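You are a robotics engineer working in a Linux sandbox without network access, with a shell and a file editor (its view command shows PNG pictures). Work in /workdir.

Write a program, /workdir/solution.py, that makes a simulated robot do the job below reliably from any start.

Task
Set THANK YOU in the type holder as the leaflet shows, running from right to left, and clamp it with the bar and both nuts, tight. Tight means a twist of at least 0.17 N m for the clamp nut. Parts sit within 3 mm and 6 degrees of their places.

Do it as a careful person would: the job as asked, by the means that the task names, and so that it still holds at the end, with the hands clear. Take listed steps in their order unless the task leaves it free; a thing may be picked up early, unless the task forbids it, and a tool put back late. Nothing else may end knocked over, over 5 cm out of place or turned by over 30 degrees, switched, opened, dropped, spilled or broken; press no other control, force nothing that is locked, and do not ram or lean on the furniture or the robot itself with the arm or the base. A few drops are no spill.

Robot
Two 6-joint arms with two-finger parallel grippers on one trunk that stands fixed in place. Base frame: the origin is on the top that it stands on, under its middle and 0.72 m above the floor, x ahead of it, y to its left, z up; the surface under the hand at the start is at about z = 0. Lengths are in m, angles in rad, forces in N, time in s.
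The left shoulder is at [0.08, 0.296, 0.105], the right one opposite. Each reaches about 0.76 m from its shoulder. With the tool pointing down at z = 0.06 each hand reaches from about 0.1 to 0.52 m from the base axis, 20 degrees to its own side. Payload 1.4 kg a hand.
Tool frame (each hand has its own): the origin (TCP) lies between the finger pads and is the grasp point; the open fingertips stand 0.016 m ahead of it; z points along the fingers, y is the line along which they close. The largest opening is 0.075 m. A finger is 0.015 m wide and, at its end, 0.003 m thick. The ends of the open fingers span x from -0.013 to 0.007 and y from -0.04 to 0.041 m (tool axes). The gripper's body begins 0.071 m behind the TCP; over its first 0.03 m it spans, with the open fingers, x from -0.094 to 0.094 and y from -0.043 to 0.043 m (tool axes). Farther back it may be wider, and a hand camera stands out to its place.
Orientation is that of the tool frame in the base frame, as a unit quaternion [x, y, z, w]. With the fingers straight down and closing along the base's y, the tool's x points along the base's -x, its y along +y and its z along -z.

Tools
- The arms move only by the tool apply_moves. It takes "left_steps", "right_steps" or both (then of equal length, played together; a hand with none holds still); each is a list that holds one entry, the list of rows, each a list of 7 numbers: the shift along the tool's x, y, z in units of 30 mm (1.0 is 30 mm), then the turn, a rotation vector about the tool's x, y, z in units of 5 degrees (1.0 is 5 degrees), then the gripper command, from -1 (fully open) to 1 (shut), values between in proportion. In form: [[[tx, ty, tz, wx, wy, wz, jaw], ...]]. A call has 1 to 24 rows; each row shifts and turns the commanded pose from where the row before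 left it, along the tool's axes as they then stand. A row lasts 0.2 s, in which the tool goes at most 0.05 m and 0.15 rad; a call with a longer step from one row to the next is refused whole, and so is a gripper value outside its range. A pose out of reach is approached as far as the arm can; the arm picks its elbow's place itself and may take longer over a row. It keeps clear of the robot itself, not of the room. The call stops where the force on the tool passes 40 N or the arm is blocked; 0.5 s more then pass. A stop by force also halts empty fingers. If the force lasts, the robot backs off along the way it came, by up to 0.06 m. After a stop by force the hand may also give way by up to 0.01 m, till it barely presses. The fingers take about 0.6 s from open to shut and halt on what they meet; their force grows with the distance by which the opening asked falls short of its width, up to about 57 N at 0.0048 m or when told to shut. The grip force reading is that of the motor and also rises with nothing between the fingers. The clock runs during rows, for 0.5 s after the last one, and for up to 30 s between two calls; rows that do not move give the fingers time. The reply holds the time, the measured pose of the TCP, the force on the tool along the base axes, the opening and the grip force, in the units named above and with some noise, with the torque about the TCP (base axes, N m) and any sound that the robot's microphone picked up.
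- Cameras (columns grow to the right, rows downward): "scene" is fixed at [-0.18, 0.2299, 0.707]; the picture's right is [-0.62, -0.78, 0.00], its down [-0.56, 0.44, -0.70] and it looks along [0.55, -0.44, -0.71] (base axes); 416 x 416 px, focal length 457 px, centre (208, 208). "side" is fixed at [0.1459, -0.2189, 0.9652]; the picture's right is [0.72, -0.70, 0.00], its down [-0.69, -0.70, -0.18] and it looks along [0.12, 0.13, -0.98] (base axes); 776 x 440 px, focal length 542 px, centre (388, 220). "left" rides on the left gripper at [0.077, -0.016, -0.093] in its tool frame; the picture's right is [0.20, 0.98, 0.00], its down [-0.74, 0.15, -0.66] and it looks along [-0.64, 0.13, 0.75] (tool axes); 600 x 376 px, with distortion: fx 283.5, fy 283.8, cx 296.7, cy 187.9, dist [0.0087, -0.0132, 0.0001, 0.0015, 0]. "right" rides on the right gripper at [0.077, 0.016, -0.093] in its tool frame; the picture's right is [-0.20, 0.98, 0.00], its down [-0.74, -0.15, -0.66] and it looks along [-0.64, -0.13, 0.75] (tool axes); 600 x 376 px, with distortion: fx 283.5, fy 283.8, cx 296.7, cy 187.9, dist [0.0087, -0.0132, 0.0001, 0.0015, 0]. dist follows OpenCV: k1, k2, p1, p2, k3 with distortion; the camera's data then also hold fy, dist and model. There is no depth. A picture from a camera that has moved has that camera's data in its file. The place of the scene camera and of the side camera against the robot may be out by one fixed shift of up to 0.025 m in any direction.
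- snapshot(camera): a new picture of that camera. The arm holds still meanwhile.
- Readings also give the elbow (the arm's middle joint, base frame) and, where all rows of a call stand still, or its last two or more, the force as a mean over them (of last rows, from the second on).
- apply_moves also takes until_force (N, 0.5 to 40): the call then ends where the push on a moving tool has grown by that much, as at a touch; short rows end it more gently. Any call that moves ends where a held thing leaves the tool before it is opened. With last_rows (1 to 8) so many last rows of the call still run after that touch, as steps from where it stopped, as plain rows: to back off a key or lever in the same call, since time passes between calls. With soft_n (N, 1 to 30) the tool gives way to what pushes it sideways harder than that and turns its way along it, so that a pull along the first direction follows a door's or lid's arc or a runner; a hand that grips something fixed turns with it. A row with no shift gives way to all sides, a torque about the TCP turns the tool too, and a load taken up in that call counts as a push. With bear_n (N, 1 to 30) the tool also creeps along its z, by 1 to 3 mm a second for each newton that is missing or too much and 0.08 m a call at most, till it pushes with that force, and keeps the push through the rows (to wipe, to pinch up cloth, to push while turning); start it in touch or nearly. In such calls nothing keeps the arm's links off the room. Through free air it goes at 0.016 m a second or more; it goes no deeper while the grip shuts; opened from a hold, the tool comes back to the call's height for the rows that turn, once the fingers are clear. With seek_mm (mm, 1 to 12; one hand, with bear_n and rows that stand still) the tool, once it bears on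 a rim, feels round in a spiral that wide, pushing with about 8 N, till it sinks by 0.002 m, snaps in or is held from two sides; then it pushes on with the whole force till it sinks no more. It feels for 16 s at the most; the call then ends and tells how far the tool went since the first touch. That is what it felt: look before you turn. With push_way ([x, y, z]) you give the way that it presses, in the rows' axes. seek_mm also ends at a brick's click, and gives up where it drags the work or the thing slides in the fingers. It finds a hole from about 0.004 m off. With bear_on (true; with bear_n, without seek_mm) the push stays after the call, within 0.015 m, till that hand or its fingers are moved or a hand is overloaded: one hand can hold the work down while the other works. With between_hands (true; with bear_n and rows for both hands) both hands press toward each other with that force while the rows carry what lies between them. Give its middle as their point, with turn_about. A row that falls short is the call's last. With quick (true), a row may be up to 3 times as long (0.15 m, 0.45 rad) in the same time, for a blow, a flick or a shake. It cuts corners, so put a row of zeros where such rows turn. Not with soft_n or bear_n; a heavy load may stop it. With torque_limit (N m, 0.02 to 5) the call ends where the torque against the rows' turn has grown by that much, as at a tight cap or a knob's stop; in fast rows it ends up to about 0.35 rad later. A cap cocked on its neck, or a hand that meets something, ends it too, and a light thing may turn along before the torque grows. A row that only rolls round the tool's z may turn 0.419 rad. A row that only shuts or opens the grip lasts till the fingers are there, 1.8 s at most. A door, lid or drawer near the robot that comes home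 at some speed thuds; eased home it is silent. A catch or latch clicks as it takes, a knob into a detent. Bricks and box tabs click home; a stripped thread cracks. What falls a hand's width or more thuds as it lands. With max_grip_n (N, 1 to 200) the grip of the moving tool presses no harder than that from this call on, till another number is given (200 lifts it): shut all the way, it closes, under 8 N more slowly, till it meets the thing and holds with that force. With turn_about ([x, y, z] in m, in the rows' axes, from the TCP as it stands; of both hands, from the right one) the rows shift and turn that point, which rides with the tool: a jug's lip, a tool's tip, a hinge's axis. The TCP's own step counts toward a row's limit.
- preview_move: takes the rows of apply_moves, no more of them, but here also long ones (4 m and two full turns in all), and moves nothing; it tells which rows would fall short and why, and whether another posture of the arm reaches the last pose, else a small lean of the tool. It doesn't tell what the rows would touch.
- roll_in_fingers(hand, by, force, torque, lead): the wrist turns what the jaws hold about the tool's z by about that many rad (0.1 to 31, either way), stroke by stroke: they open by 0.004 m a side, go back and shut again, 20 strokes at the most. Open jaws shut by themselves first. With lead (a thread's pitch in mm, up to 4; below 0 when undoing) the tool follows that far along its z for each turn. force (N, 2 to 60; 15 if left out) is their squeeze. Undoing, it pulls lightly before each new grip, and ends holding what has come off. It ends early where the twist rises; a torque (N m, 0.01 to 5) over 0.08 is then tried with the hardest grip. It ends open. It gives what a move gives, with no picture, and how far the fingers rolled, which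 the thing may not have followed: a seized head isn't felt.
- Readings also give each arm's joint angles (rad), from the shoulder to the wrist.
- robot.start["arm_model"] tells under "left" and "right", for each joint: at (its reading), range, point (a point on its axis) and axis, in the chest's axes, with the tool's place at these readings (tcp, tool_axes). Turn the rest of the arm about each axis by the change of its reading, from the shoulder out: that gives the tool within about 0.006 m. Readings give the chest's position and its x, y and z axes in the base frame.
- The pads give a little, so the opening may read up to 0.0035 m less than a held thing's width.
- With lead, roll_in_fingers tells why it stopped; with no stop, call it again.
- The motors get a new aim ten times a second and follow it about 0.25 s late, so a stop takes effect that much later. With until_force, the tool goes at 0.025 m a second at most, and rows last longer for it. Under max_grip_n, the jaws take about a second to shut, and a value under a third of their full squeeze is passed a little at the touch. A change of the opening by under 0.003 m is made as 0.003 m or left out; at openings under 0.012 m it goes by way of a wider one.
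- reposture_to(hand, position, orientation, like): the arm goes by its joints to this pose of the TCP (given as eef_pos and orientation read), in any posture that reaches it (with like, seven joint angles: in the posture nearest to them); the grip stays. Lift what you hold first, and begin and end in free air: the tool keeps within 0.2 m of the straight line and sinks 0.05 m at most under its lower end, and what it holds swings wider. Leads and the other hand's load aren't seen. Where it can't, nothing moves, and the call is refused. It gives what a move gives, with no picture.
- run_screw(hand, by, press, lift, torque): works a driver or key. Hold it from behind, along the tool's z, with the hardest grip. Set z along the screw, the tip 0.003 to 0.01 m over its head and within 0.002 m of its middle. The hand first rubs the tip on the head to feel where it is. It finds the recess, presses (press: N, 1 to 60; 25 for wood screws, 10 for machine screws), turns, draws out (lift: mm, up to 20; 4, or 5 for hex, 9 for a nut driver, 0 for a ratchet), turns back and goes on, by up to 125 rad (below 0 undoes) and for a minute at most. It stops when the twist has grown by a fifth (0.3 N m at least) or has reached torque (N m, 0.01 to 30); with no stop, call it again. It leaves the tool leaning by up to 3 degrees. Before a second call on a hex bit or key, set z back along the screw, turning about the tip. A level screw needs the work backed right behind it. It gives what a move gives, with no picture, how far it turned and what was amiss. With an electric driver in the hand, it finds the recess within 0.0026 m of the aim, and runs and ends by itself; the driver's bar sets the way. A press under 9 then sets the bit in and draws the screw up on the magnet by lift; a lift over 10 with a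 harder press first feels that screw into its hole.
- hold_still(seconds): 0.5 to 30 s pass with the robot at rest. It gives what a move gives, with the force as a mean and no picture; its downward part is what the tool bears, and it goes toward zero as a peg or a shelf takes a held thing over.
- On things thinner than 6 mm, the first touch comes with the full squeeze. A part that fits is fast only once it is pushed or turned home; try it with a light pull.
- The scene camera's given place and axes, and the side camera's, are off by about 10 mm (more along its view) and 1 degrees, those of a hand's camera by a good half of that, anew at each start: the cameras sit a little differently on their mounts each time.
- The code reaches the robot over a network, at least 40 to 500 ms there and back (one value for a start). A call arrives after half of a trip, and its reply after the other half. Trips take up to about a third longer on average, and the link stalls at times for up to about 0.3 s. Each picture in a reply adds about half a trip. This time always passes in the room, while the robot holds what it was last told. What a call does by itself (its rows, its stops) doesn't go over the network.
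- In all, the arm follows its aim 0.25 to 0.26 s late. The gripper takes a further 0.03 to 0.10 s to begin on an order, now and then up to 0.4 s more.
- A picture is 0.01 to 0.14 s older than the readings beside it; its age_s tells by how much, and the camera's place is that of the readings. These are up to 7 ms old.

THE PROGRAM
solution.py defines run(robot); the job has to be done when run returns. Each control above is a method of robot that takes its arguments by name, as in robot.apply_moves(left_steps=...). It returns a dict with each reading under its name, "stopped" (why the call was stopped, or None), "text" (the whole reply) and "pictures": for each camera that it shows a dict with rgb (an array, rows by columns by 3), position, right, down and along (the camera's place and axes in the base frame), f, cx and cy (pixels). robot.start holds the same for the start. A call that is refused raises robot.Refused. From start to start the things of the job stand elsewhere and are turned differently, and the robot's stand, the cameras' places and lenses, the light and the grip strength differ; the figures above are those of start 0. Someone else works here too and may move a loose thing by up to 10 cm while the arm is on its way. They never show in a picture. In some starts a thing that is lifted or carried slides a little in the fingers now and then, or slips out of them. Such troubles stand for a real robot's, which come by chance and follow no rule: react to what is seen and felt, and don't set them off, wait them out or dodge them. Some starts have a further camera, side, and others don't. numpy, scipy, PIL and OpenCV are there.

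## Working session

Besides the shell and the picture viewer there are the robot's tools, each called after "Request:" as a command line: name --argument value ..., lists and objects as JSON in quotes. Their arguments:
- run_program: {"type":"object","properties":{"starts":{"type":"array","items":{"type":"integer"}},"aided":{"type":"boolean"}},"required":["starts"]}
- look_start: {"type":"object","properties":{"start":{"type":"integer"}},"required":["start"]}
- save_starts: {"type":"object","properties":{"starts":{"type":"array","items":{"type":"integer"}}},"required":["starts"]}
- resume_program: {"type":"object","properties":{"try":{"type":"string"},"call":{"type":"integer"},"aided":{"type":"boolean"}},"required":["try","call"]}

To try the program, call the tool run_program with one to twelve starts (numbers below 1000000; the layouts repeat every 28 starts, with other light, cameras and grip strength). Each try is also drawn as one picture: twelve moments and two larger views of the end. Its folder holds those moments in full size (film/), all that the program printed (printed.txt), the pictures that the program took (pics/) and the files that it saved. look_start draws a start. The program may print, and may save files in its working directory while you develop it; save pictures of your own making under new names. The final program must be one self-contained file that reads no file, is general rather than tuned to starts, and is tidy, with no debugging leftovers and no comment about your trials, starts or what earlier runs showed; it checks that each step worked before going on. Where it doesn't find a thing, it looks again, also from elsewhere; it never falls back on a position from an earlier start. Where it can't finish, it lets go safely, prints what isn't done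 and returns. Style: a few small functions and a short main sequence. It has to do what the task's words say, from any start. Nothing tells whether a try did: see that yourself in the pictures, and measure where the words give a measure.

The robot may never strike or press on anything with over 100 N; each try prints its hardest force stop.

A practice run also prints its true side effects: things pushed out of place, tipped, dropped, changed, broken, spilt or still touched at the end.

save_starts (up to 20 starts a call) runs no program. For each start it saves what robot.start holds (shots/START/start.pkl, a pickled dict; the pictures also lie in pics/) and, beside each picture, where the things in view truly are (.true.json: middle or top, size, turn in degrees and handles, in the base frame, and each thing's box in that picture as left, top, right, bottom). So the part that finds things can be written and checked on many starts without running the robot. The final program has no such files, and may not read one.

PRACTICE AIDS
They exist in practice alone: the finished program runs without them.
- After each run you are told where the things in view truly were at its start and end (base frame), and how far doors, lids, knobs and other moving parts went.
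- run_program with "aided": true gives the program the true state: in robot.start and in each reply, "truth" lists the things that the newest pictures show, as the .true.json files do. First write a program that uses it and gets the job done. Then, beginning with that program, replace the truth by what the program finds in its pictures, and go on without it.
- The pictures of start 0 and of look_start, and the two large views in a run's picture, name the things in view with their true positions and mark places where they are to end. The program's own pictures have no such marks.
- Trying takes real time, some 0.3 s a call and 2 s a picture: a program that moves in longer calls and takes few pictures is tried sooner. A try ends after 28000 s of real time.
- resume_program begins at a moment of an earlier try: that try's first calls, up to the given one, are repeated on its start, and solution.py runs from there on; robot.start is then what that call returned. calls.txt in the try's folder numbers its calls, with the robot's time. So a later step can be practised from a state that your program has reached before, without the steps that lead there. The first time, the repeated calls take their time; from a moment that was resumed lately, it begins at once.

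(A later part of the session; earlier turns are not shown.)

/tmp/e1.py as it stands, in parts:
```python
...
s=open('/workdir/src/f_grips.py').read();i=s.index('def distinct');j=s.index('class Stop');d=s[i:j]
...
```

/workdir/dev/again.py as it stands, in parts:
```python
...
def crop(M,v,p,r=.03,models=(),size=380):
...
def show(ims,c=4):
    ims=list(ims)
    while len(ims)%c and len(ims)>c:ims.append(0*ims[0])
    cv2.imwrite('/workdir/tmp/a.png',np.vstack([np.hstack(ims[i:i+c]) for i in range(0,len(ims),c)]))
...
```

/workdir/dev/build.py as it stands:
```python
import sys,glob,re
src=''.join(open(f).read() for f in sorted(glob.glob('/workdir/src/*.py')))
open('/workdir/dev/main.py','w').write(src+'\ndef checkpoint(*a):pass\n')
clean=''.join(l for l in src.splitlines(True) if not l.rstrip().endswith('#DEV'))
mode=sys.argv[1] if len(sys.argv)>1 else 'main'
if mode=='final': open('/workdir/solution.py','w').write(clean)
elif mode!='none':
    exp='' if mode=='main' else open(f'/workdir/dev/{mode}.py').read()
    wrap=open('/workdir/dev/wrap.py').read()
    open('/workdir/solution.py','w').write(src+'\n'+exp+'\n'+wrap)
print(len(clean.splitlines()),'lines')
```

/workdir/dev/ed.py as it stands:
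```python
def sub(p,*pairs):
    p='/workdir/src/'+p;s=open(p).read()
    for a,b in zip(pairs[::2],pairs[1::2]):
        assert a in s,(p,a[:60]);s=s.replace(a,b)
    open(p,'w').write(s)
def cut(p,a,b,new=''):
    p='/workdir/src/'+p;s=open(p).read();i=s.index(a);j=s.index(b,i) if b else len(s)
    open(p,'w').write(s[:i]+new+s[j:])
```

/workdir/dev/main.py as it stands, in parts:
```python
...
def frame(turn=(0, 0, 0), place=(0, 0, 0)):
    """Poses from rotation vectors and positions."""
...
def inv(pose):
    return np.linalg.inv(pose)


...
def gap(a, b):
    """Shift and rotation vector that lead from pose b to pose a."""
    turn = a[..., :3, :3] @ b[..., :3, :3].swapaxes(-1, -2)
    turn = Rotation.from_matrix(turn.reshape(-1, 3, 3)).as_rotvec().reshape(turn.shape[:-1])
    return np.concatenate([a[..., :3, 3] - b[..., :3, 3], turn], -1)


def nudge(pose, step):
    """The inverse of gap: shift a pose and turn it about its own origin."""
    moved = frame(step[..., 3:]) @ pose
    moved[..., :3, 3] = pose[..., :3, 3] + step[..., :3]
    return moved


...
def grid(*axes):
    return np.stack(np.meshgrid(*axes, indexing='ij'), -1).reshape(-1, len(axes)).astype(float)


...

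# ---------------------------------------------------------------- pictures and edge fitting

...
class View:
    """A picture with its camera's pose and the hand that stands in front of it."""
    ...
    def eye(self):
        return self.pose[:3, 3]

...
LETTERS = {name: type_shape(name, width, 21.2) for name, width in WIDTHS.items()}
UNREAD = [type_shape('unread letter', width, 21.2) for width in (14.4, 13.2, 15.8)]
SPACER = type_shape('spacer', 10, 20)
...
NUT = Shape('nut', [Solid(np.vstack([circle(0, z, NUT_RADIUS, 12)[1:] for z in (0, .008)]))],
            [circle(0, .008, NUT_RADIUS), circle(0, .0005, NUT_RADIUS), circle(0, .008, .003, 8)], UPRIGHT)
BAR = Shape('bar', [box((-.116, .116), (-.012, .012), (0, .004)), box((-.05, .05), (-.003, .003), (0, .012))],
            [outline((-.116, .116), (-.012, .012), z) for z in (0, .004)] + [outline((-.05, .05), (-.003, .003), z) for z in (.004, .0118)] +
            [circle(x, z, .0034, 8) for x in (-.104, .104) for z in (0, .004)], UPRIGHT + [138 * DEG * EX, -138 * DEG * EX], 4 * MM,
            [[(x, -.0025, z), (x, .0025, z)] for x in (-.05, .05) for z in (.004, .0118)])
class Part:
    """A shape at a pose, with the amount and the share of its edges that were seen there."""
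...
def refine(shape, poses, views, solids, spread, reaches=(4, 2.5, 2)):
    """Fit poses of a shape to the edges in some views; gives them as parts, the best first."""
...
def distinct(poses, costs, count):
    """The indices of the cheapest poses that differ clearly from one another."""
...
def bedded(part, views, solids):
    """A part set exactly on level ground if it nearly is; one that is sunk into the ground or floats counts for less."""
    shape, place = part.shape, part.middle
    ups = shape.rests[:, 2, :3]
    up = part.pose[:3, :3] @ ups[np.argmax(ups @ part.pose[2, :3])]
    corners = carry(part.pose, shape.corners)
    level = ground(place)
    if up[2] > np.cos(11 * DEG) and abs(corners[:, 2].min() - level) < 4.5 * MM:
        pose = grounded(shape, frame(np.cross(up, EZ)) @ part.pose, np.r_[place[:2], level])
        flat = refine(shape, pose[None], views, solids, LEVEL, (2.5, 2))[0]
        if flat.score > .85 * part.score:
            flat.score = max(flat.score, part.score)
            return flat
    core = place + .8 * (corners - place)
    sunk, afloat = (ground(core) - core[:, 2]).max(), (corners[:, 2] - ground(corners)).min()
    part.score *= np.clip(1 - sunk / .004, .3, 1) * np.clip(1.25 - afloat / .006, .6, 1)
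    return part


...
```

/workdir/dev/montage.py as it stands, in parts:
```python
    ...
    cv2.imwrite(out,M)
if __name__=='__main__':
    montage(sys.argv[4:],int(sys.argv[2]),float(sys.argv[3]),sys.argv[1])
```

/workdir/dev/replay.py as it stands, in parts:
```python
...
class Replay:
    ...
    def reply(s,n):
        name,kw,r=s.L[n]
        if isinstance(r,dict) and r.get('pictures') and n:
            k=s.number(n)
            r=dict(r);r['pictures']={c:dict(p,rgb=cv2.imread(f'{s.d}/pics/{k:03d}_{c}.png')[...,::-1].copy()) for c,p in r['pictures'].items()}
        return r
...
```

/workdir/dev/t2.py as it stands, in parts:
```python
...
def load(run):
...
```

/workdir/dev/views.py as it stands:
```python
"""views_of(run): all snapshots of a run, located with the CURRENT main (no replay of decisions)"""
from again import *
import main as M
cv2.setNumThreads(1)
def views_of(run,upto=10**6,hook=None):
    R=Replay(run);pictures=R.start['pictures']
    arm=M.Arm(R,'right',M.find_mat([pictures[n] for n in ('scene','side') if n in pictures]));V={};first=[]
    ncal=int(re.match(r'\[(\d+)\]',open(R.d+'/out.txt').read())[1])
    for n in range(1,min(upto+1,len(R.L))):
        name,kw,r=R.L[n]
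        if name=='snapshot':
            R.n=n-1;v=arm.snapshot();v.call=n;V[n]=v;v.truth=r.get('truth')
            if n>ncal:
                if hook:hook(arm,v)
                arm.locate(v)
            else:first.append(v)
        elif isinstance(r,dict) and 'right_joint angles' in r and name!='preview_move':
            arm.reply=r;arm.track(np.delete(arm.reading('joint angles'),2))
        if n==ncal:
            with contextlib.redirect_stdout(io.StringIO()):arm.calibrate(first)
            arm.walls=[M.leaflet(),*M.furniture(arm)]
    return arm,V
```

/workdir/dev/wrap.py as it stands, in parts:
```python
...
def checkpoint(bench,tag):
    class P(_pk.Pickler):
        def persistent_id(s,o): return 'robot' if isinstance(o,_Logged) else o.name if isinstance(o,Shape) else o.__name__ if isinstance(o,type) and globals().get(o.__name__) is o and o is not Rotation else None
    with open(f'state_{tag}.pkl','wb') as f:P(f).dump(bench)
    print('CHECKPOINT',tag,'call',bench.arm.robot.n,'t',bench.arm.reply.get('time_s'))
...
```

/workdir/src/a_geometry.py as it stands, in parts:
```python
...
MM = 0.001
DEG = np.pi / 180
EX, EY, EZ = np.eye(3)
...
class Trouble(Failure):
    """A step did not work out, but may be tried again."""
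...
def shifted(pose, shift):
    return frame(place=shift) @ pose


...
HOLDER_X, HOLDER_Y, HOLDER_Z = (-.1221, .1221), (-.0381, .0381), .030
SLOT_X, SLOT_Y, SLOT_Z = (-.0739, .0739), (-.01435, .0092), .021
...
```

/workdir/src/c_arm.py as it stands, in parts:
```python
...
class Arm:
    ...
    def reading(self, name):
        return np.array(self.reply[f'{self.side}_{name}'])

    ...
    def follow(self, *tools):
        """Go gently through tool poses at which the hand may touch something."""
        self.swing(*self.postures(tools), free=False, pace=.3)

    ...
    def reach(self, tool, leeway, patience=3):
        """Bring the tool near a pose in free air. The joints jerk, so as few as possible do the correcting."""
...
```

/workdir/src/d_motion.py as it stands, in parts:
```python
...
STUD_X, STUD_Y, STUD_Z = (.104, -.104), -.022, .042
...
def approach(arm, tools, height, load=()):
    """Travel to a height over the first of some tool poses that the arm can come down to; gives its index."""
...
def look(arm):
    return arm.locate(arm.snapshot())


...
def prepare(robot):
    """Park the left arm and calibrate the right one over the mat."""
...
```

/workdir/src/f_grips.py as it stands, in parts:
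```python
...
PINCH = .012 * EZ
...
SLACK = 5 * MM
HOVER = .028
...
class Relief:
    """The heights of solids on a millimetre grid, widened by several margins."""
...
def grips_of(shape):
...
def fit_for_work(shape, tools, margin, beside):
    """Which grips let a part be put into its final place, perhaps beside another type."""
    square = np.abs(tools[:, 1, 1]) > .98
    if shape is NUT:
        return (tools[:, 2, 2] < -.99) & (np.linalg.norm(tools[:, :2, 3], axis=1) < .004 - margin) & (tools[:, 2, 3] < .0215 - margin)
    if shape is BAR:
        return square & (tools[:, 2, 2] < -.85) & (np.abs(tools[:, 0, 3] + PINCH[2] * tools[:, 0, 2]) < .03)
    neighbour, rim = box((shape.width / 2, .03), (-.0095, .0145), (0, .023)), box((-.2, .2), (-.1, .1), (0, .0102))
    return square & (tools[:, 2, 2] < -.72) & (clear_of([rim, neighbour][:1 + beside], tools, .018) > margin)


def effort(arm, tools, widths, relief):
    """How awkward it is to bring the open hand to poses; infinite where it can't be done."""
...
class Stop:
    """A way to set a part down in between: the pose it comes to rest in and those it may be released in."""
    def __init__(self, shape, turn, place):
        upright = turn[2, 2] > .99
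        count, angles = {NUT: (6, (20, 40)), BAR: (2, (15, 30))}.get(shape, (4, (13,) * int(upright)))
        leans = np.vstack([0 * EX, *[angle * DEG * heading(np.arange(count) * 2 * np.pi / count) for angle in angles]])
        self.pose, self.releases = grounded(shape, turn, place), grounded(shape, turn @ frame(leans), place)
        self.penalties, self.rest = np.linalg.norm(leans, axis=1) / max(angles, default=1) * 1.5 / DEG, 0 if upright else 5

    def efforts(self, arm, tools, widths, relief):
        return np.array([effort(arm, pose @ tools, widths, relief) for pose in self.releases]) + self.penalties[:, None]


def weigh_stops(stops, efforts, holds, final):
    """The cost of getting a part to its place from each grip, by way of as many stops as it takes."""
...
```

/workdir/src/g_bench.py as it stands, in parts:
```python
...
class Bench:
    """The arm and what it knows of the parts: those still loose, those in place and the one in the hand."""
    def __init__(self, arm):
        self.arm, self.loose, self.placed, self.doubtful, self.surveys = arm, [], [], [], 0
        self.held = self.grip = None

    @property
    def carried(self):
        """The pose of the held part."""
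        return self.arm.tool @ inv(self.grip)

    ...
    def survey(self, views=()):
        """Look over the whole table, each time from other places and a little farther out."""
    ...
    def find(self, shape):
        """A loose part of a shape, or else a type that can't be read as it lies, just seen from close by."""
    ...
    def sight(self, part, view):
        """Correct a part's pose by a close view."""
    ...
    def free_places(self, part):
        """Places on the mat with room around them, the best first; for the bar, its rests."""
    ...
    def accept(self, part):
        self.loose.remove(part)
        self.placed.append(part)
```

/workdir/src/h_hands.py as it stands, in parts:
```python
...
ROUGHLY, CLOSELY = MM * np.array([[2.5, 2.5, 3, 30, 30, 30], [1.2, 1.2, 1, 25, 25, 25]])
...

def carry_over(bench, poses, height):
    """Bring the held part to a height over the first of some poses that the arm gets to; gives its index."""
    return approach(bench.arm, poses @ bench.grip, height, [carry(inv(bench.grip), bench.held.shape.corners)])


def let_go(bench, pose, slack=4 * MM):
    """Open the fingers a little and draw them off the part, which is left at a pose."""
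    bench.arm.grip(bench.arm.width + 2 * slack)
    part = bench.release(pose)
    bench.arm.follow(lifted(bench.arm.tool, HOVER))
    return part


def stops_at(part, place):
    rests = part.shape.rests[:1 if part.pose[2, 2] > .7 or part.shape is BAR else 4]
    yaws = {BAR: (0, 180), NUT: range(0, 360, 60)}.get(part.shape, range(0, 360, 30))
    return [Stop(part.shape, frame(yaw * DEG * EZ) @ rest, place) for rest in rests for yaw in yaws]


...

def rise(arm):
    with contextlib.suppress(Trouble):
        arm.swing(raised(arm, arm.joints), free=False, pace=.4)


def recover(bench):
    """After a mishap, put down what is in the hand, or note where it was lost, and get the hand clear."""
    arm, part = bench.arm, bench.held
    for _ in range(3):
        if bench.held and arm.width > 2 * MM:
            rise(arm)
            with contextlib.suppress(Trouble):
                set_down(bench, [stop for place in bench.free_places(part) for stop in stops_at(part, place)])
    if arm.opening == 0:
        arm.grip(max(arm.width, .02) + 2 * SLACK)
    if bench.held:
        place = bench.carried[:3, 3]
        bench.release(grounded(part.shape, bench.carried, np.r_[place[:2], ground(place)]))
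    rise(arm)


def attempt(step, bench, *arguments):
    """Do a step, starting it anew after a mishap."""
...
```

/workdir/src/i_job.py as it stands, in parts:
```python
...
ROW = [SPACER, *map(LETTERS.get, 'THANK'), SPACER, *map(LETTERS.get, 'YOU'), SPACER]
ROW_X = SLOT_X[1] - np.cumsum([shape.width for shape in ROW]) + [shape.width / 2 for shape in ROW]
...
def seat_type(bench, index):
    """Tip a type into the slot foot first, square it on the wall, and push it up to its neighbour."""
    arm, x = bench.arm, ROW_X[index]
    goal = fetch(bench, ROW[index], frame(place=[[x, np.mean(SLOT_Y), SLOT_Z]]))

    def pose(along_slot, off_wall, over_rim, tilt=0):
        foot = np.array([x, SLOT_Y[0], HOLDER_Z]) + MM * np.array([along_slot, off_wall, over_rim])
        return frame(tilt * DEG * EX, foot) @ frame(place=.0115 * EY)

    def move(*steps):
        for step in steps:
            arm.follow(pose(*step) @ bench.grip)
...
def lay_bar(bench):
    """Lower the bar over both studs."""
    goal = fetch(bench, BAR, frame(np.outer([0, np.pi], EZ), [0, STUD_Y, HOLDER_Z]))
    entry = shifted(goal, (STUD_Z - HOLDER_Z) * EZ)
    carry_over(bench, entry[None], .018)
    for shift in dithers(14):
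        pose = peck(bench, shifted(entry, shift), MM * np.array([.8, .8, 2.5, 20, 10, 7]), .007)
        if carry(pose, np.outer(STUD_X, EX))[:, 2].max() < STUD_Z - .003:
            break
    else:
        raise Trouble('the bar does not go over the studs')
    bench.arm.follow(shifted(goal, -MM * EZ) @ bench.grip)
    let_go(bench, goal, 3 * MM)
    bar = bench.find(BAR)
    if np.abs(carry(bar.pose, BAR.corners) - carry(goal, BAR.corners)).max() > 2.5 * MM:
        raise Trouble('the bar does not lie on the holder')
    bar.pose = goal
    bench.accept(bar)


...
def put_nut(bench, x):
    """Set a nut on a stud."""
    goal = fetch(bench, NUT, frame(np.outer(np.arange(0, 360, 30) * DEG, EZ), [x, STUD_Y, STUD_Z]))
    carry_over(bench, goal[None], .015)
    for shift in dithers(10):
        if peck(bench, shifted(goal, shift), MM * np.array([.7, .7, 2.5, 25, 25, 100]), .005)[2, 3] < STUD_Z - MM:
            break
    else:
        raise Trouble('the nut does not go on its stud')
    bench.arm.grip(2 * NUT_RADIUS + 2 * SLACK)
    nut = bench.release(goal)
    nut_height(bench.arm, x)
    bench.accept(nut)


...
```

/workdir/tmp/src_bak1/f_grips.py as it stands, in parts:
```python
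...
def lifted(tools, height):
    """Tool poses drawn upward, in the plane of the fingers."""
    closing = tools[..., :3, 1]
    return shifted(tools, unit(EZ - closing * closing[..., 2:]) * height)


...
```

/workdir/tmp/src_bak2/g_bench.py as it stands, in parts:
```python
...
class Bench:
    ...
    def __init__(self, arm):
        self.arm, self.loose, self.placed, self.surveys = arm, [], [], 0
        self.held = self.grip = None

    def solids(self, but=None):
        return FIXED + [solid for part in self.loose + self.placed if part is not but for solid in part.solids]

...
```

```bash
cd /workdir/dev; python3 - <<'E'
from ed import *
sub('e_parts.py',"flat.score > .85 * part.score","flat.score > .72 * part.score")
E
python3 build.py none; sleep 200; cat ../tmp/o2 ../tmp/o3 | wc -l; cat > y15.py <<'E'
from again import *
import main as M
from main import *
cv2.setNumThreads(1)
SH={s.name:s for s in [*LETTERS.values(),UNREAD[0],SPACER,NUT,BAR]}
S=np.repeat([1000,57.3],3)
def sequences():
    for f in sorted(glob.glob('/workdir/tmp/hold_*.pkl')):
        run=f.split('hold_')[1][:-4];R=Replay(run);seqs=[]
        for c,name,grip,mount,width,who in pickle.load(open(f,'rb')):
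            v=View(R.reply(c)['pictures']['right'],width);v.pose=v.mount=mount;v.call=c
            if who=='grasp':seqs.append((run[-2:],SH[name],inv(grip),[]))
            seqs[-1][3].append(v)
        yield from seqs
if __name__=='__main__':
    out=[]
    for run,shape,pose,vs in sequences():
        st=np.zeros((27,6));st[:,[0,2,4]]=grid([-.002,0,.002],[-.0015,0,.0015],[-.1,0,.1])
        fit=refine(shape,nudge(np.tile(pose,(27,1,1)),st),vs[:5],[],[.002,.001,.001,.02,.06,.02],(4,3,2))[0]
        C=frame(place=shape.middle);g=gap(fit.pose@C,pose@C)*S;out.append((run,vs[0].call,shape.name,g,fit.support))
    for kind in ('spacer','nut','bar',None):
        G=np.array([o[3] for o in out if o[2]==kind or kind is None and len(o[2])==1]);print(kind,len(G),'mean',G.mean(0),'sd',G.std(0))
    for o in out:
        if np.any(abs(o[3])>[2,2,1.5,4,5,9]) or o[4]<.55:print(*o)
E
OMP_NUM_THREADS=1 timeout 370 python3 y15.py
```

```text
1757 lines
6
spacer 18 mean [-0.31  0.06  0.13  0.63 -0.8   0.29] sd [0.82 0.72 1.53 0.49 3.08 0.42]
nut 7 mean [-0.45 -0.02 -0.64 -0.04  0.94 -0.02] sd [0.95 0.59 1.2  0.33 3.15 0.04]
bar 4 mean [0.43 0.26 0.16 0.35 0.76 0.5 ] sd [1.15 0.31 0.22 1.11 1.4  0.14]
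None 37 mean [ 0.02  0.19 -0.4   0.11  0.6   0.09] sd [0.8  0.45 1.18 0.66 1.1  0.5 ]
34 94 spacer [-1.01  0.33  1.59 -0.05  1.6  -0.08] 0.786420754352049
34 261 H [ 0.27 -0.28 -1.74 -0.57  1.2   0.31] 0.7303726723976935
34 291 H [ 0.71  0.5  -1.94 -0.15  0.87 -0.26] 0.7591296450176801
34 765 nut [-1.79 -0.87 -2.65  0.01  8.48 -0.05] 0.5285015494522983
47 85 spacer [-1.58 -0.35  1.84 -0.05  1.54  0.74] 0.7943918102631885
47 322 N [ 1.5   0.92 -2.82  0.09 -1.23  0.81] 0.725503943922069
47 464 spacer [  1.16  -0.29  -3.6    0.44 -10.61   0.54] 0.791348631691919
47 552 Y [ 1.21  0.06 -2.31  0.91  0.33  1.44] 0.7320201479711157
48 86 spacer [ 0.06 -1.06  1.68  0.57  2.28  0.42] 0.6461407688263101
48 248 N [ 1.45  0.96 -2.39  0.68  0.72 -0.07] 0.5983594423233937
48 286 N [ 0.72 -0.28 -2.31 -0.52  0.56  0.86] 0.6256181997792972
48 611 spacer [-0.9   0.78 -1.57  0.43 -2.19  0.67] 0.683382835407932
48 656 bar [ 2.42 -0.08 -0.06  0.19  2.97  0.62] 0.349910344469131
48 929 nut [-1.8   0.73  1.75  0.1  -1.64  0.01] 0.6901939838857594
58 208 H [-1.66 -0.21  2.24 -0.57  2.77 -0.63] 0.6863544522026548
58 438 unread letter [ 1.05 -0.61 -2.28  1.41 -5.44  1.28] 0.681696388840406
58 467 Y [-1.54  1.04  1.74 -0.23  2.61  0.07] 0.718490717126904
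64 86 spacer [-2.11 -1.24  3.17  0.79  4.03  0.6 ] 0.7168106732888174
```

```bash
cd /workdir/dev; cat > y16.py <<'E'
from y15 import *
FIRM = np.array([1.2, .7, .15, 12, 12, 12]) * MM
SLID = np.array([.4, .4, 4, 12, 100, 12]) * MM
def hold(shape,pose,view,a=1.35,b=3):
    def fit(steps,spread):
        moves=np.zeros((len(steps),6));moves[:,[0,2,4]]=steps*MM
        return refine(shape,nudge(np.tile(pose,(len(moves),1,1)),moves),[view],[],spread,(3,2))[0]
    firm=fit(grid([-1.5,0,1.5],[0],[0]),FIRM)
    slid=fit(grid([0],np.arange(-4,9,2),[0,-150,150,-300,300]),SLID)
    return firm,slid
rows=[];sim=[]
for run,shape,pose,vs in sequences():
    C=frame(place=shape.middle);G=[]
    for v in vs[:6]:
        f,s=hold(shape,pose,v);G.append(gap(f.pose@C,pose@C)*S);rows.append((f.score,s.score,f.support,run,v.call,shape.name,gap(s.pose@C,pose@C)*S))
    G=np.array(G)
    if np.ptp(G[:,0])>1 or np.ptp(G[:,1])>.8 or abs(G[:,0]).max()>1.8:print(run,vs[0].call,shape.name,G[:,0],G[:,1])
    for d in ([0,0,-.004,0,0,0],[0,0,0,0,.2,0]):
        P=frame(place=PINCH);f,s=hold(shape,P@frame(d[3:],d[:3])@inv(P)@pose,vs[0]);sim.append((f.score,s.score,*(gap(s.pose@C,pose@C)*S),*(gap(f.pose@C,pose@C)*S)))
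print(len(rows))
for r in sorted(rows,key=lambda r:-(r[1]-3)/max(r[0],1))[:14]:print(np.round(r[:3],2),*r[3:])
print(np.percentile([r[2] for r in rows],[0,1,5,50]))
sim=np.array(sim)
for k in (0,1):print(np.percentile((sim[k::2,1]-3)/np.maximum(1,sim[k::2,0]),[10,25,50,75]),np.median(abs(sim[k::2,2:]),0))
E
OMP_NUM_THREADS=1 timeout 570 python3 y16.py
```

```text
34 660 spacer [0.66 0.63 0.67] [-0.01  1.79  1.65]
34 765 nut [ 0.23  0.27 -3.01 -2.85  1.56] [ 0.19  0.11 -0.35 -0.72 -0.03]
47 161 T [-2.28 -2.3  -2.23] [-0.47 -0.45 -0.45]
48 611 spacer [-1.91 -2.18 -2.09] [0.52 0.39 0.56]
58 135 T [-0.37 -0.42 -0.27  2.18] [-0.29 -0.18 -0.25  0.33]
206
[-0.65 15.38  0.33] 34 765 nut [-1.09 -0.37 -4.27  0.12  6.82 -0.35]
[ 1.14 14.21  0.37] 34 774 nut [-0.67 -0.38 -3.58 -0.06  7.14  0.  ]
[ 1.21 12.47  0.37] 34 769 nut [-0.69 -0.21 -4.73 -0.    7.18  0.  ]
[-0.05 10.69  0.34] 34 776 nut [-0.61 -0.21 -4.04 -0.04 10.44 -0.02]
[-4.49  9.91  0.28] 58 181 T [-2.52  0.37 -2.76 -0.02 17.47  0.14]
[-0.38  9.31  0.34] 48 656 bar [-0.38 -0.54  7.73  0.06 -1.26  0.32]
[ 7.91 28.57  0.49] 47 468 spacer [  2.26   0.01  -5.31   0.3  -11.99   0.18]
[ 3.84 13.31  0.4 ] 34 660 spacer [-1.72  1.11  4.02 -0.01  0.73  0.09]
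[ 9.31 25.84  0.52] 47 464 spacer [  1.26  -0.21  -3.74   0.16 -10.83   0.19]
[-2.48  5.14  0.33] 48 659 bar [ 0.96  0.18 -5.63  0.16 -7.95 -0.09]
[ 3.95 10.78  0.43] 34 785 nut [-0.68 -0.19 -2.57 -0.06 10.51 -0.02]
[26.92 43.63  0.59] 47 322 N [ 1.67  0.86 -3.07  0.33 -1.69  0.45]
[ 9.98 17.68  0.53] 64 93 spacer [-2.89 -1.05  4.42  0.13  5.08  0.23]
[14.5  23.    0.53] 48 286 N [ 1.8  -0.04 -3.9  -0.14 -4.19  0.3 ]
[0.28 0.33 0.48 0.68]
[0.97 1.15 1.55 2.09] [0.18 0.3  1.19 0.16 1.31 0.18 2.24 0.5  3.96 0.24 0.32 0.14]
[1.13 1.33 2.02 2.72] [ 1.29  0.35  2.68  0.21  1.76  0.15  1.03  0.29  0.65  0.15 11.31  0.2 ]
```

```bash
cd /workdir/dev; cat > y17.py <<'E'
from y15 import *
want=sys.argv[1:];ims=[]
for run,shape,pose,vs in sequences():
    for v in vs:
        if f'{run}:{v.call}' in want:
            ims.append(crop(M,v,np.array([0,0,.016]),.025 if shape is not BAR else .05,[Part(shape,pose)]));print(run,v.call,v.width,v.mount[:3,3]*1000)
show(ims,4)
E
OMP_NUM_THREADS=1 timeout 570 python3 y17.py 34:765 58:181 48:656 47:464 34:660 47:322 48:286 64:93
```

```text
34 660 0.0168 [ 70.61  18.03 -89.59]
34 765 0.0226 [ 70.61  18.03 -89.59]
47 322 0.0171 [ 77.46  16.12 -86.22]
47 464 0.0167 [ 77.46  16.12 -86.22]
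48 286 0.017 [ 83.4   22.05 -91.72]
48 656 0.0056 [ 83.4   22.05 -91.72]
58 181 0.0172 [ 72.99  19.28 -97.84]
64 93 0.0169 [ 80.77  18.94 -97.  ]
```

View /workdir/tmp/a.png

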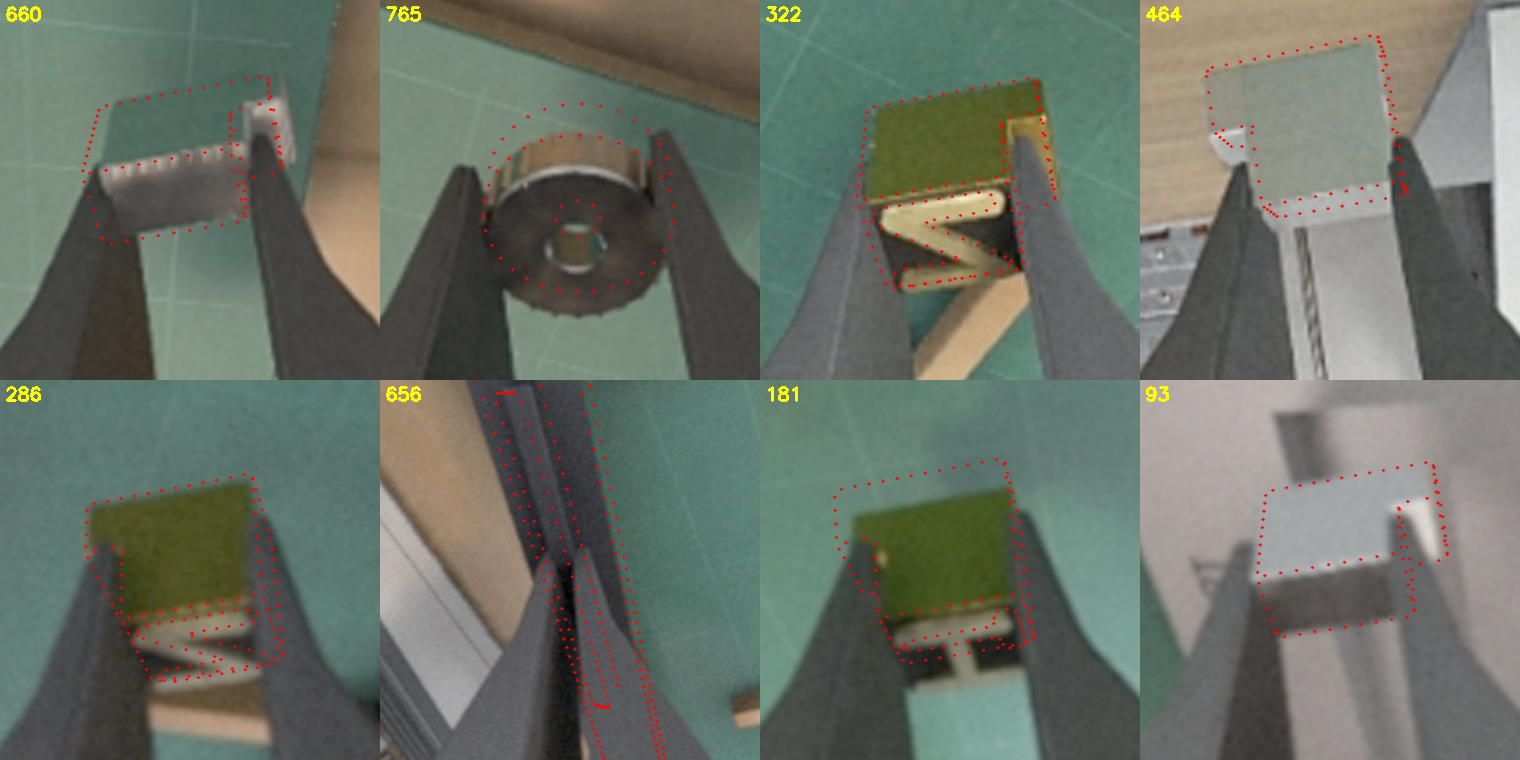

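```bash
cd /workdir/dev; cat > y16.py <<'E'
from y15 import *
FIRM = np.array([.8, .3, .1, 10, 12, 10]) * MM
SLID = np.array([.2, .3, 2, 10, 80, 10]) * MM
def hold(shape,pose,view,first):
    def fit(xs,zs,pitches,spread):
        steps=grid(xs,[0],zs,[0],pitches,[0])*np.repeat([MM,DEG],3)
        return refine(shape,frame(steps[:,3:],steps[:,:3]+PINCH)@shifted(pose,-PINCH),[view],[],spread,(3,2))[0]
    firm=fit([-1,0,1] if first else [0],[0],[0],FIRM)
    rolled=fit(np.arange(-6,7,1.5),[0],[0],FIRM)
    slid=fit([0],np.arange(-4,9,2),[0,-9,9,-18,18],SLID)
    return firm,rolled,slid
rows=[];sim=[]
for run,shape,pose,vs in sequences():
    C=frame(place=shape.middle);G=[]
    T,_,_=grips_of(shape);T=inv(T[np.linalg.norm(gap(T,inv(pose))*[1,1,1,.03,.03,.03],axis=1).argmin()])
    P=frame(place=PINCH);d=gap(inv(P)@pose@inv(T)@P,np.eye(4))*[1,0,1,0,1,0];pose=P@frame(d[3:],d[:3])@inv(P)@T
    for k,v in enumerate(vs[:6]):
        f,r,s=hold(shape,pose,v,k==0);rows.append((f.score,r.score,s.score,f.support,run,v.call,k,shape.name,(gap(r.pose@C,pose@C)*S)[0].round(1),(gap(s.pose@C,pose@C)*S)[::2]))
        if k==0:pose=(r if r.score>1.3*f.score+3 else f).pose
    for d in ([0,0,-.004,0,0,0],[0,0,0,0,.2,0]):
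        f,r,s=hold(shape,P@frame(d[3:],d[:3])@inv(P)@pose,vs[0],False);sim.append((f.score,r.score,s.score,*(gap(s.pose@C,pose@C)*S)))
print(len(rows))
for r in sorted(rows,key=lambda r:-(max(r[1:3])-3)/max(r[0],1))[:22]:print(np.round(r[:4],2),*r[4:])
print(np.percentile([r[3] for r in rows],[0,1,5,50]))
sim=np.array(sim)
for k in (0,1):print(np.percentile((sim[k::2,2]-3)/np.maximum(1,sim[k::2,0]),[10,25,50,75]),np.percentile(sim[k::2,2]-sim[k::2,1],[10,25,50,75]),np.median(abs(sim[k::2,3:]),0))
E
OMP_NUM_THREADS=1 timeout 570 python3 y16.py
```

```text
206
[-6.53 16.42  9.03  0.19] 34 765 0 nut -4.0 [ 0.24 -5.84  7.67]
[-7.99 -0.05 11.07  0.22] 58 181 3 T -3.9 [ -2.22  -1.79 -16.12]
[-0.81 -0.74  9.46  0.32] 34 785 4 nut 1.3 [0.05 1.83 6.73]
[ 8.62  8.62 19.25  0.5 ] 47 468 1 spacer 0.1 [  0.09  -1.75 -10.67]
[10.01 10.33 19.94  0.53] 47 464 0 spacer -0.5 [ 0.12 -2.04 -9.48]
[21.19 24.86 30.21  0.64] 47 243 0 A -1.7 [-0.01 -1.94  0.71]
[ 7.53  7.56 12.04  0.52] 34 776 3 nut 0.7 [0.07 0.76 3.79]
[20.82 23.46 27.76  0.61] 34 261 0 H -1.1 [ 0.01 -1.37  2.21]
[ 8.73 13.03 13.36  0.51] 64 103 4 spacer 0.1 [-0.04  0.04 -1.49]
[26.92 27.58 34.71  0.67] 34 291 0 H -0.8 [ 0.98 -2.28  2.01]
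[28.39 28.99 36.17  0.6 ] 47 326 1 N -0.0 [ 0.7  -1.22  2.47]
[15.9  16.19 21.55  0.54] 48 286 0 N -1.4 [ 0.99 -2.72  0.79]
[33.95 38.61 42.56  0.64] 58 290 1 N -0.1 [-0.06  0.17  1.77]
[28.55 27.05 36.01  0.6 ] 47 322 0 N -0.4 [ 0.8  -1.86  0.06]
[13.79 13.79 18.89  0.65] 61 90 0 spacer -0.5 [-1.02  0.57 -3.3 ]
[13.94 14.38 18.7   0.68] 47 90 2 spacer -0.2 [-1.09  1.33  1.45]
[34.94 40.65 42.34  0.65] 58 292 2 N -0.2 [-0.05  0.05  1.49]
[30.1  33.28 36.76  0.61] 58 287 0 N -0.9 [-0.12 -1.12  2.13]
[16.7  16.7  21.73  0.67] 34 465 0 spacer -0.3 [ 1.28 -2.43  2.5 ]
[28.33 29.62 34.71  0.64] 58 470 1 Y -0.2 [-0.06 -0.1   2.28]
[20.25 22.9  25.55  0.65] 48 450 1 spacer -0.0 [-0.05 -0.03 -2.11]
[15.68 18.56 20.42  0.64] 64 99 3 spacer 0.0 [-0.06  0.16 -1.07]
[0.16 0.23 0.51 0.68]
[ 2.69  5.54 13.24 23.83] [ 2.05  5.07  7.99 12.75] [0.05 0.03 0.19 0.09 0.8  0.08]
[1.52 1.98 2.9  3.81] [ 8.64 10.73 15.07 20.8 ] [0.26 0.05 0.41 0.09 0.78 0.08]
```

```bash
cd /workdir/dev; python3 - <<'E'
from ed import *
cut('h_hands.py','FIRM = ','def carry_over','''FIRM, SLID, TURNED = MM * np.array([[.8, .3, .1, 10, 12, 10], [.2, .3, 2, 10, 80, 10], [1, .5, .7, 30, 80, 30]])


def check_hold(bench):
    """Look at the held part and correct the tool's pose on it, allowing for a slide in the fingers."""
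    arm, shape, pose = bench.arm, bench.held.shape, inv(bench.grip)
    view = copy.copy(look(arm))
    view.pose = view.mount

    def fit(across, outward, pitches, spread):
        steps = grid(across, [0], outward, [0], pitches, [0]) * np.repeat([MM, DEG], 3)
        return refine(shape, frame(steps[:, 3:], steps[:, :3] + PINCH) @ shifted(pose, -PINCH), [view], [], spread, (3, 2))[0]

    found = fit([-.8, 0, .8], [0], [0], FIRM)
    moved = max(fit(np.arange(-6, 7, 1.5), [0], [0], FIRM), fit([0], range(-4, 9, 2), range(-27, 28, 9), SLID), key=lambda part: part.score)
    scores = round(found.score), round(moved.score), 'MOVED' * int(moved.score > 1.45 * found.score + 3)  #DEV
    if moved.score > 1.45 * found.score + 3:
        found = refine(shape, moved.pose[None], [view], [], TURNED)[0]
    print('hold', shape.name, gap(found.pose, pose) * np.repeat([1000, 57.3], 3), *scores[:2], round(found.support, 2), arm.width, scores[2])  #DEV
    if arm.width < 2 * MM or found.support < .3:
        raise Trouble(f'the {shape.name} is not in the hand')
    bench.grip = inv(found.pose)


def grasp(bench, part, grips, openings):
    """Pick a part up by the first of some grips that the arm gets to. The fingers centre it and square it."""
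    arm = bench.arm
    arm.opening = openings[0]
    try:
        chosen = approach(arm, part.pose @ grips, HOVER)
    except Trouble:
        bench.spoilt += list(part.pose @ grips)
        raise
    grip, arm.opening = grips[chosen], openings[chosen]
    bench.spoilt.append(part.pose @ grip)
    for height, leeway in ((.012, ROUGHLY), (0, CLOSELY)):
        bench.sight(part, look(arm))
        arm.reach(lifted(part.pose @ grip, height), leeway)
    arm.grip(0)
    bench.loose.remove(part)
    error = gap(inv(part.pose @ grip) @ arm.tool, np.eye(4)) * [1, 0, 1, 0, 1, 0]
    bench.held, bench.grip = part, grip @ frame(error[3:], error[:3])
    arm.follow(shifted(arm.tool, HOVER * EZ))
    check_hold(bench)
    bench.spoilt.pop()


''')
cut('h_hands.py','def stops_at(','def rise(','''class Plan:
    """The ways to get a part to one of its goals from each grip, directly or by stops for a new grip."""

    def __init__(self, bench, part, goals):
        self.bench, self.part, self.goals = bench, part, goals
        self.grips, self.widths, self.holds = grips_of(part.shape)
        self.relief, self.places, self.stops, self.efforts = bench.relief(part), list(bench.free_places(part)), [], []
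        self.onward = self.final = self.finishing(self.grips, self.widths, 1.5 * MM).min(0)

    def finishing(self, grips, widths, margin):
        """For each goal and grip, the effort of bringing the part into all of the goal's poses."""
        arm, fit = self.bench.arm, fit_for_work(self.part.shape, grips, margin, bool(self.bench.placed))
        costs, relief = np.full((len(self.goals), len(grips)), np.inf), Relief(arm.walls)
        costs[:, fit] = np.max([[effort(arm, pose @ grips[fit], widths[fit], relief) for pose in goal] for goal in self.goals], 1)
        return costs + 5 * grips[:, 0, 2] ** 2

    def extend(self):
        """Take the stops at one more place into account."""
        shape, place = self.part.shape, self.places.pop(0)
        rests = shape.rests[:1 if self.part.pose[2, 2] > .7 or shape is BAR else 4]
        yaws = {BAR: (0, 180), NUT: range(0, 360, 60)}.get(shape, range(0, 360, 30))
        self.stops += [Stop(shape, frame(yaw * DEG * EZ) @ rest, place) for rest in rests for yaw in yaws]
        self.efforts += [stop.efforts(self.bench.arm, self.grips, self.widths, self.relief) for stop in self.stops[len(self.efforts):]]
        self.onward = weigh_stops(self.stops, self.efforts, self.holds, self.final)

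    def first_grips(self, directly):
        """The best grips on the part as it lies, and how wide to open for them: less where room is short."""
        taking = np.array([effort(self.bench.arm, self.part.pose @ self.grips, self.widths - less, self.relief) + less / (1.5 * MM)
                           for less in (0, SLACK)]) + self.holds
        for tool in self.bench.spoilt:
            taking += 3 * np.exp(-np.sum((gap(self.part.pose @ self.grips, tool) / np.repeat([.01, .25], 3)) ** 2, 1))
        while self.places and np.isfinite(taking).any() and (taking + self.onward).min() > (14 if self.stops else 5.5 * directly):
            self.extend()
        costs = taking.min(0) + self.onward
        print('plan', self.part.shape.name, len(self.stops), costs.min().round(1), taking[:, costs.argmin()], 'tool z', (self.part.pose @ self.grips[costs.argmin()])[:3, 2], self.grips[costs.argmin()][:3, 3] * 1000)  #DEV
        best = distinct(self.grips, costs, 14)
        if not best:
            raise Trouble(f'there is no way to grip the {self.part.shape.name}')
        return self.grips[best], (self.widths + SLACK * (2 - taking.argmin(0)))[best]

    def next_stops(self):
        """The best poses to release the held part in, and those that it comes to rest in."""
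        arm, costs = self.bench.arm, []
        while True:
            costs += [stop.efforts(arm, self.bench.grip[None], np.array([arm.width]), self.relief)[:, 0] for stop in self.stops[len(costs):]]
            totals = np.array([cost + min(stop.rest, 50) for stop, each in zip(self.stops, costs) for cost in each])
            if not self.places or totals.min(initial=np.inf) < 14:
                break
            self.extend()
        poses = np.array([(release, stop.pose) for stop in self.stops for release in stop.releases])
        return poses[distinct(poses[:, 0], totals, 8)].swapaxes(0, 1)


def set_down(bench, plan):
    """Put the held part down where it can be gripped better."""
    arm, (releases, rests) = bench.arm, plan.next_stops()
    best = carry_over(bench, releases, .02)
    print('set_down', best, releases[best][:3, 3] * 1000, releases[best][:3, 2], (releases[best] @ bench.grip)[:3, 2])  #DEV
    with contextlib.suppress(Trouble):
        check_hold(bench)
    arm.reach(shifted(releases[best], .005 * EZ) @ bench.grip, ROUGHLY)
    if gap(bench.carried, releases[best])[2] > .011:
        bench.doubtful.append(releases[best][:3, 3])
        raise Trouble('something is in the way')
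    arm.follow(shifted(releases[best], -2 * MM * EZ) @ bench.grip)
    let_go(bench, rests[best])


def fetch(bench, shape, goals):
    """Get a part into the hand so that it can be put at one of the goals, regripping as needed.

    A goal is a list of poses that the part has to take. Gives the first pose of the goal chosen.
    """
    bench.goals = goals
    for _ in range(7):
        part = bench.find(shape)
        plan = Plan(bench, part, goals)
        grasp(bench, part, *plan.first_grips(part.shape is shape))
        costs = plan.finishing(bench.grip[None], np.array([bench.arm.width]), 0)[:, 0]
        if part.shape is shape and costs.min() < min([np.inf] + [stop.rest + 2 for stop in plan.stops]):
            return goals[costs.argmin(), 0]
        set_down(bench, plan)
    raise Trouble(f'the {shape.name} could not be gripped well')


''')
sub('h_hands.py',"set_down(bench, [stop for place in bench.free_places(part) for stop in stops_at(part, place)])","set_down(bench, Plan(bench, part, bench.goals))")
sub('g_bench.py',"""self.doubtful, self.surveys = arm, [], [], [], 0
        self.held = self.grip = None
""","""self.surveys = arm, [], [], 0
        self.held = self.grip = self.goals = None
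        self.doubtful = []  # places that may not be free
        self.spoilt = []  # tool poses at which a grasp failed
""")
sub('f_grips.py',"(tools[:, 2, 2] < -.72)","(tools[:, 2, 2] < -.8)",
"        self.penalties, self.rest = np.linalg.norm(leans, axis=1) / max(angles, default=1) * 1.5 / DEG, 0 if upright else 5\n",
"        self.penalties, self.rest = np.linalg.norm(leans, axis=1) / max(angles, default=1) * 1.5 / DEG, np.inf\n")
sub('i_job.py',"frame(place=[[x, np.mean(SLOT_Y), SLOT_Z]]))","frame([[0 * EX, 15 * DEG * EX]], [x, np.mean(SLOT_Y), SLOT_Z]))",
"[0, STUD_Y, HOLDER_Z]))","[0, STUD_Y, HOLDER_Z])[:, None])","[x, STUD_Y, STUD_Z]))\n    carry","[x, STUD_Y, STUD_Z])[:, None])\n    carry")
E
cat > exp5.py <<'E'
VARIANTS=dict(A=[(3,-3.5,12),(-2,-3.5,12),(-1.5,-4,0),(-.5,-8.5,0)],B=[(3,-4.5,14),(-4,-5,14),(-4.5,-5,0),(-3,-8.5,0)],C=[(3,-4,8),(-5,-6,8),(-3,-8.5,0)],
 D=[(3,-5,10),(-7,-6,10),(-7,-6,3),(-3,-9,0)],E=[(3,-4,12),(-7,-5,10),(-7,-6,-2),(-4,-9,-1)],F=[(3,-4,8),(-9,-7,5),(-5,-9,-1)])
def seat_type(bench, index):
    arm, x = bench.arm, ROW_X[index]
    goal = fetch(bench, ROW[index], frame([[0 * EX, 15 * DEG * EX]], [x, np.mean(SLOT_Y), SLOT_Z]))
    def pose(along_slot, off_wall, over_rim, tilt=0):
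        foot = np.array([x, SLOT_Y[0], HOLDER_Z]) + MM * np.array([along_slot, off_wall, over_rim])
        return frame(tilt * DEG * EX, foot) @ frame(place=.0115 * EY)
    def move(*steps):
        for step in steps:
            arm.follow(pose(*step) @ bench.grip)
            print(' step', step, gap(bench.carried, pose(*step)) * np.repeat([1000, 57.3], 3), arm.reading('ft_force'))
    side=-6
    carry_over(bench, pose(-6, 3, 3, 14)[None], .015)
    for k,name in enumerate(list(np.random.default_rng(index).permutation(list(VARIANTS)))+list('DEDEDE')):
        V=VARIANTS[name]
        if k==0:check_hold(bench)
        arm.reach(pose(-6, 3, 3, V[0][2]) @ bench.grip, CLOSELY)
        check_hold(bench)
        move(*[(side,*s) for s in V])
        ok=bench.carried[2, 3] < HOLDER_Z - .004
        print('RESULT',name,int(ok),index,round(bench.carried[2,3]*1000,1))
        if ok and k>=5:break
        move((side, 0, 8))
    move((3, 0, -8), (0, 0, -11))
    part = let_go(bench, goal)
    bench.sight(part, look(arm))
    bench.accept(part)
def run(robot):
    arm, views = prepare(robot);bench = Bench(arm);bench.survey(views)
    for i in range(8):
        checkpoint(bench,i);attempt(seat_type,bench,i)
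    print('DONE')
E
python3 build.py exp5
```

```text
1787 lines
```

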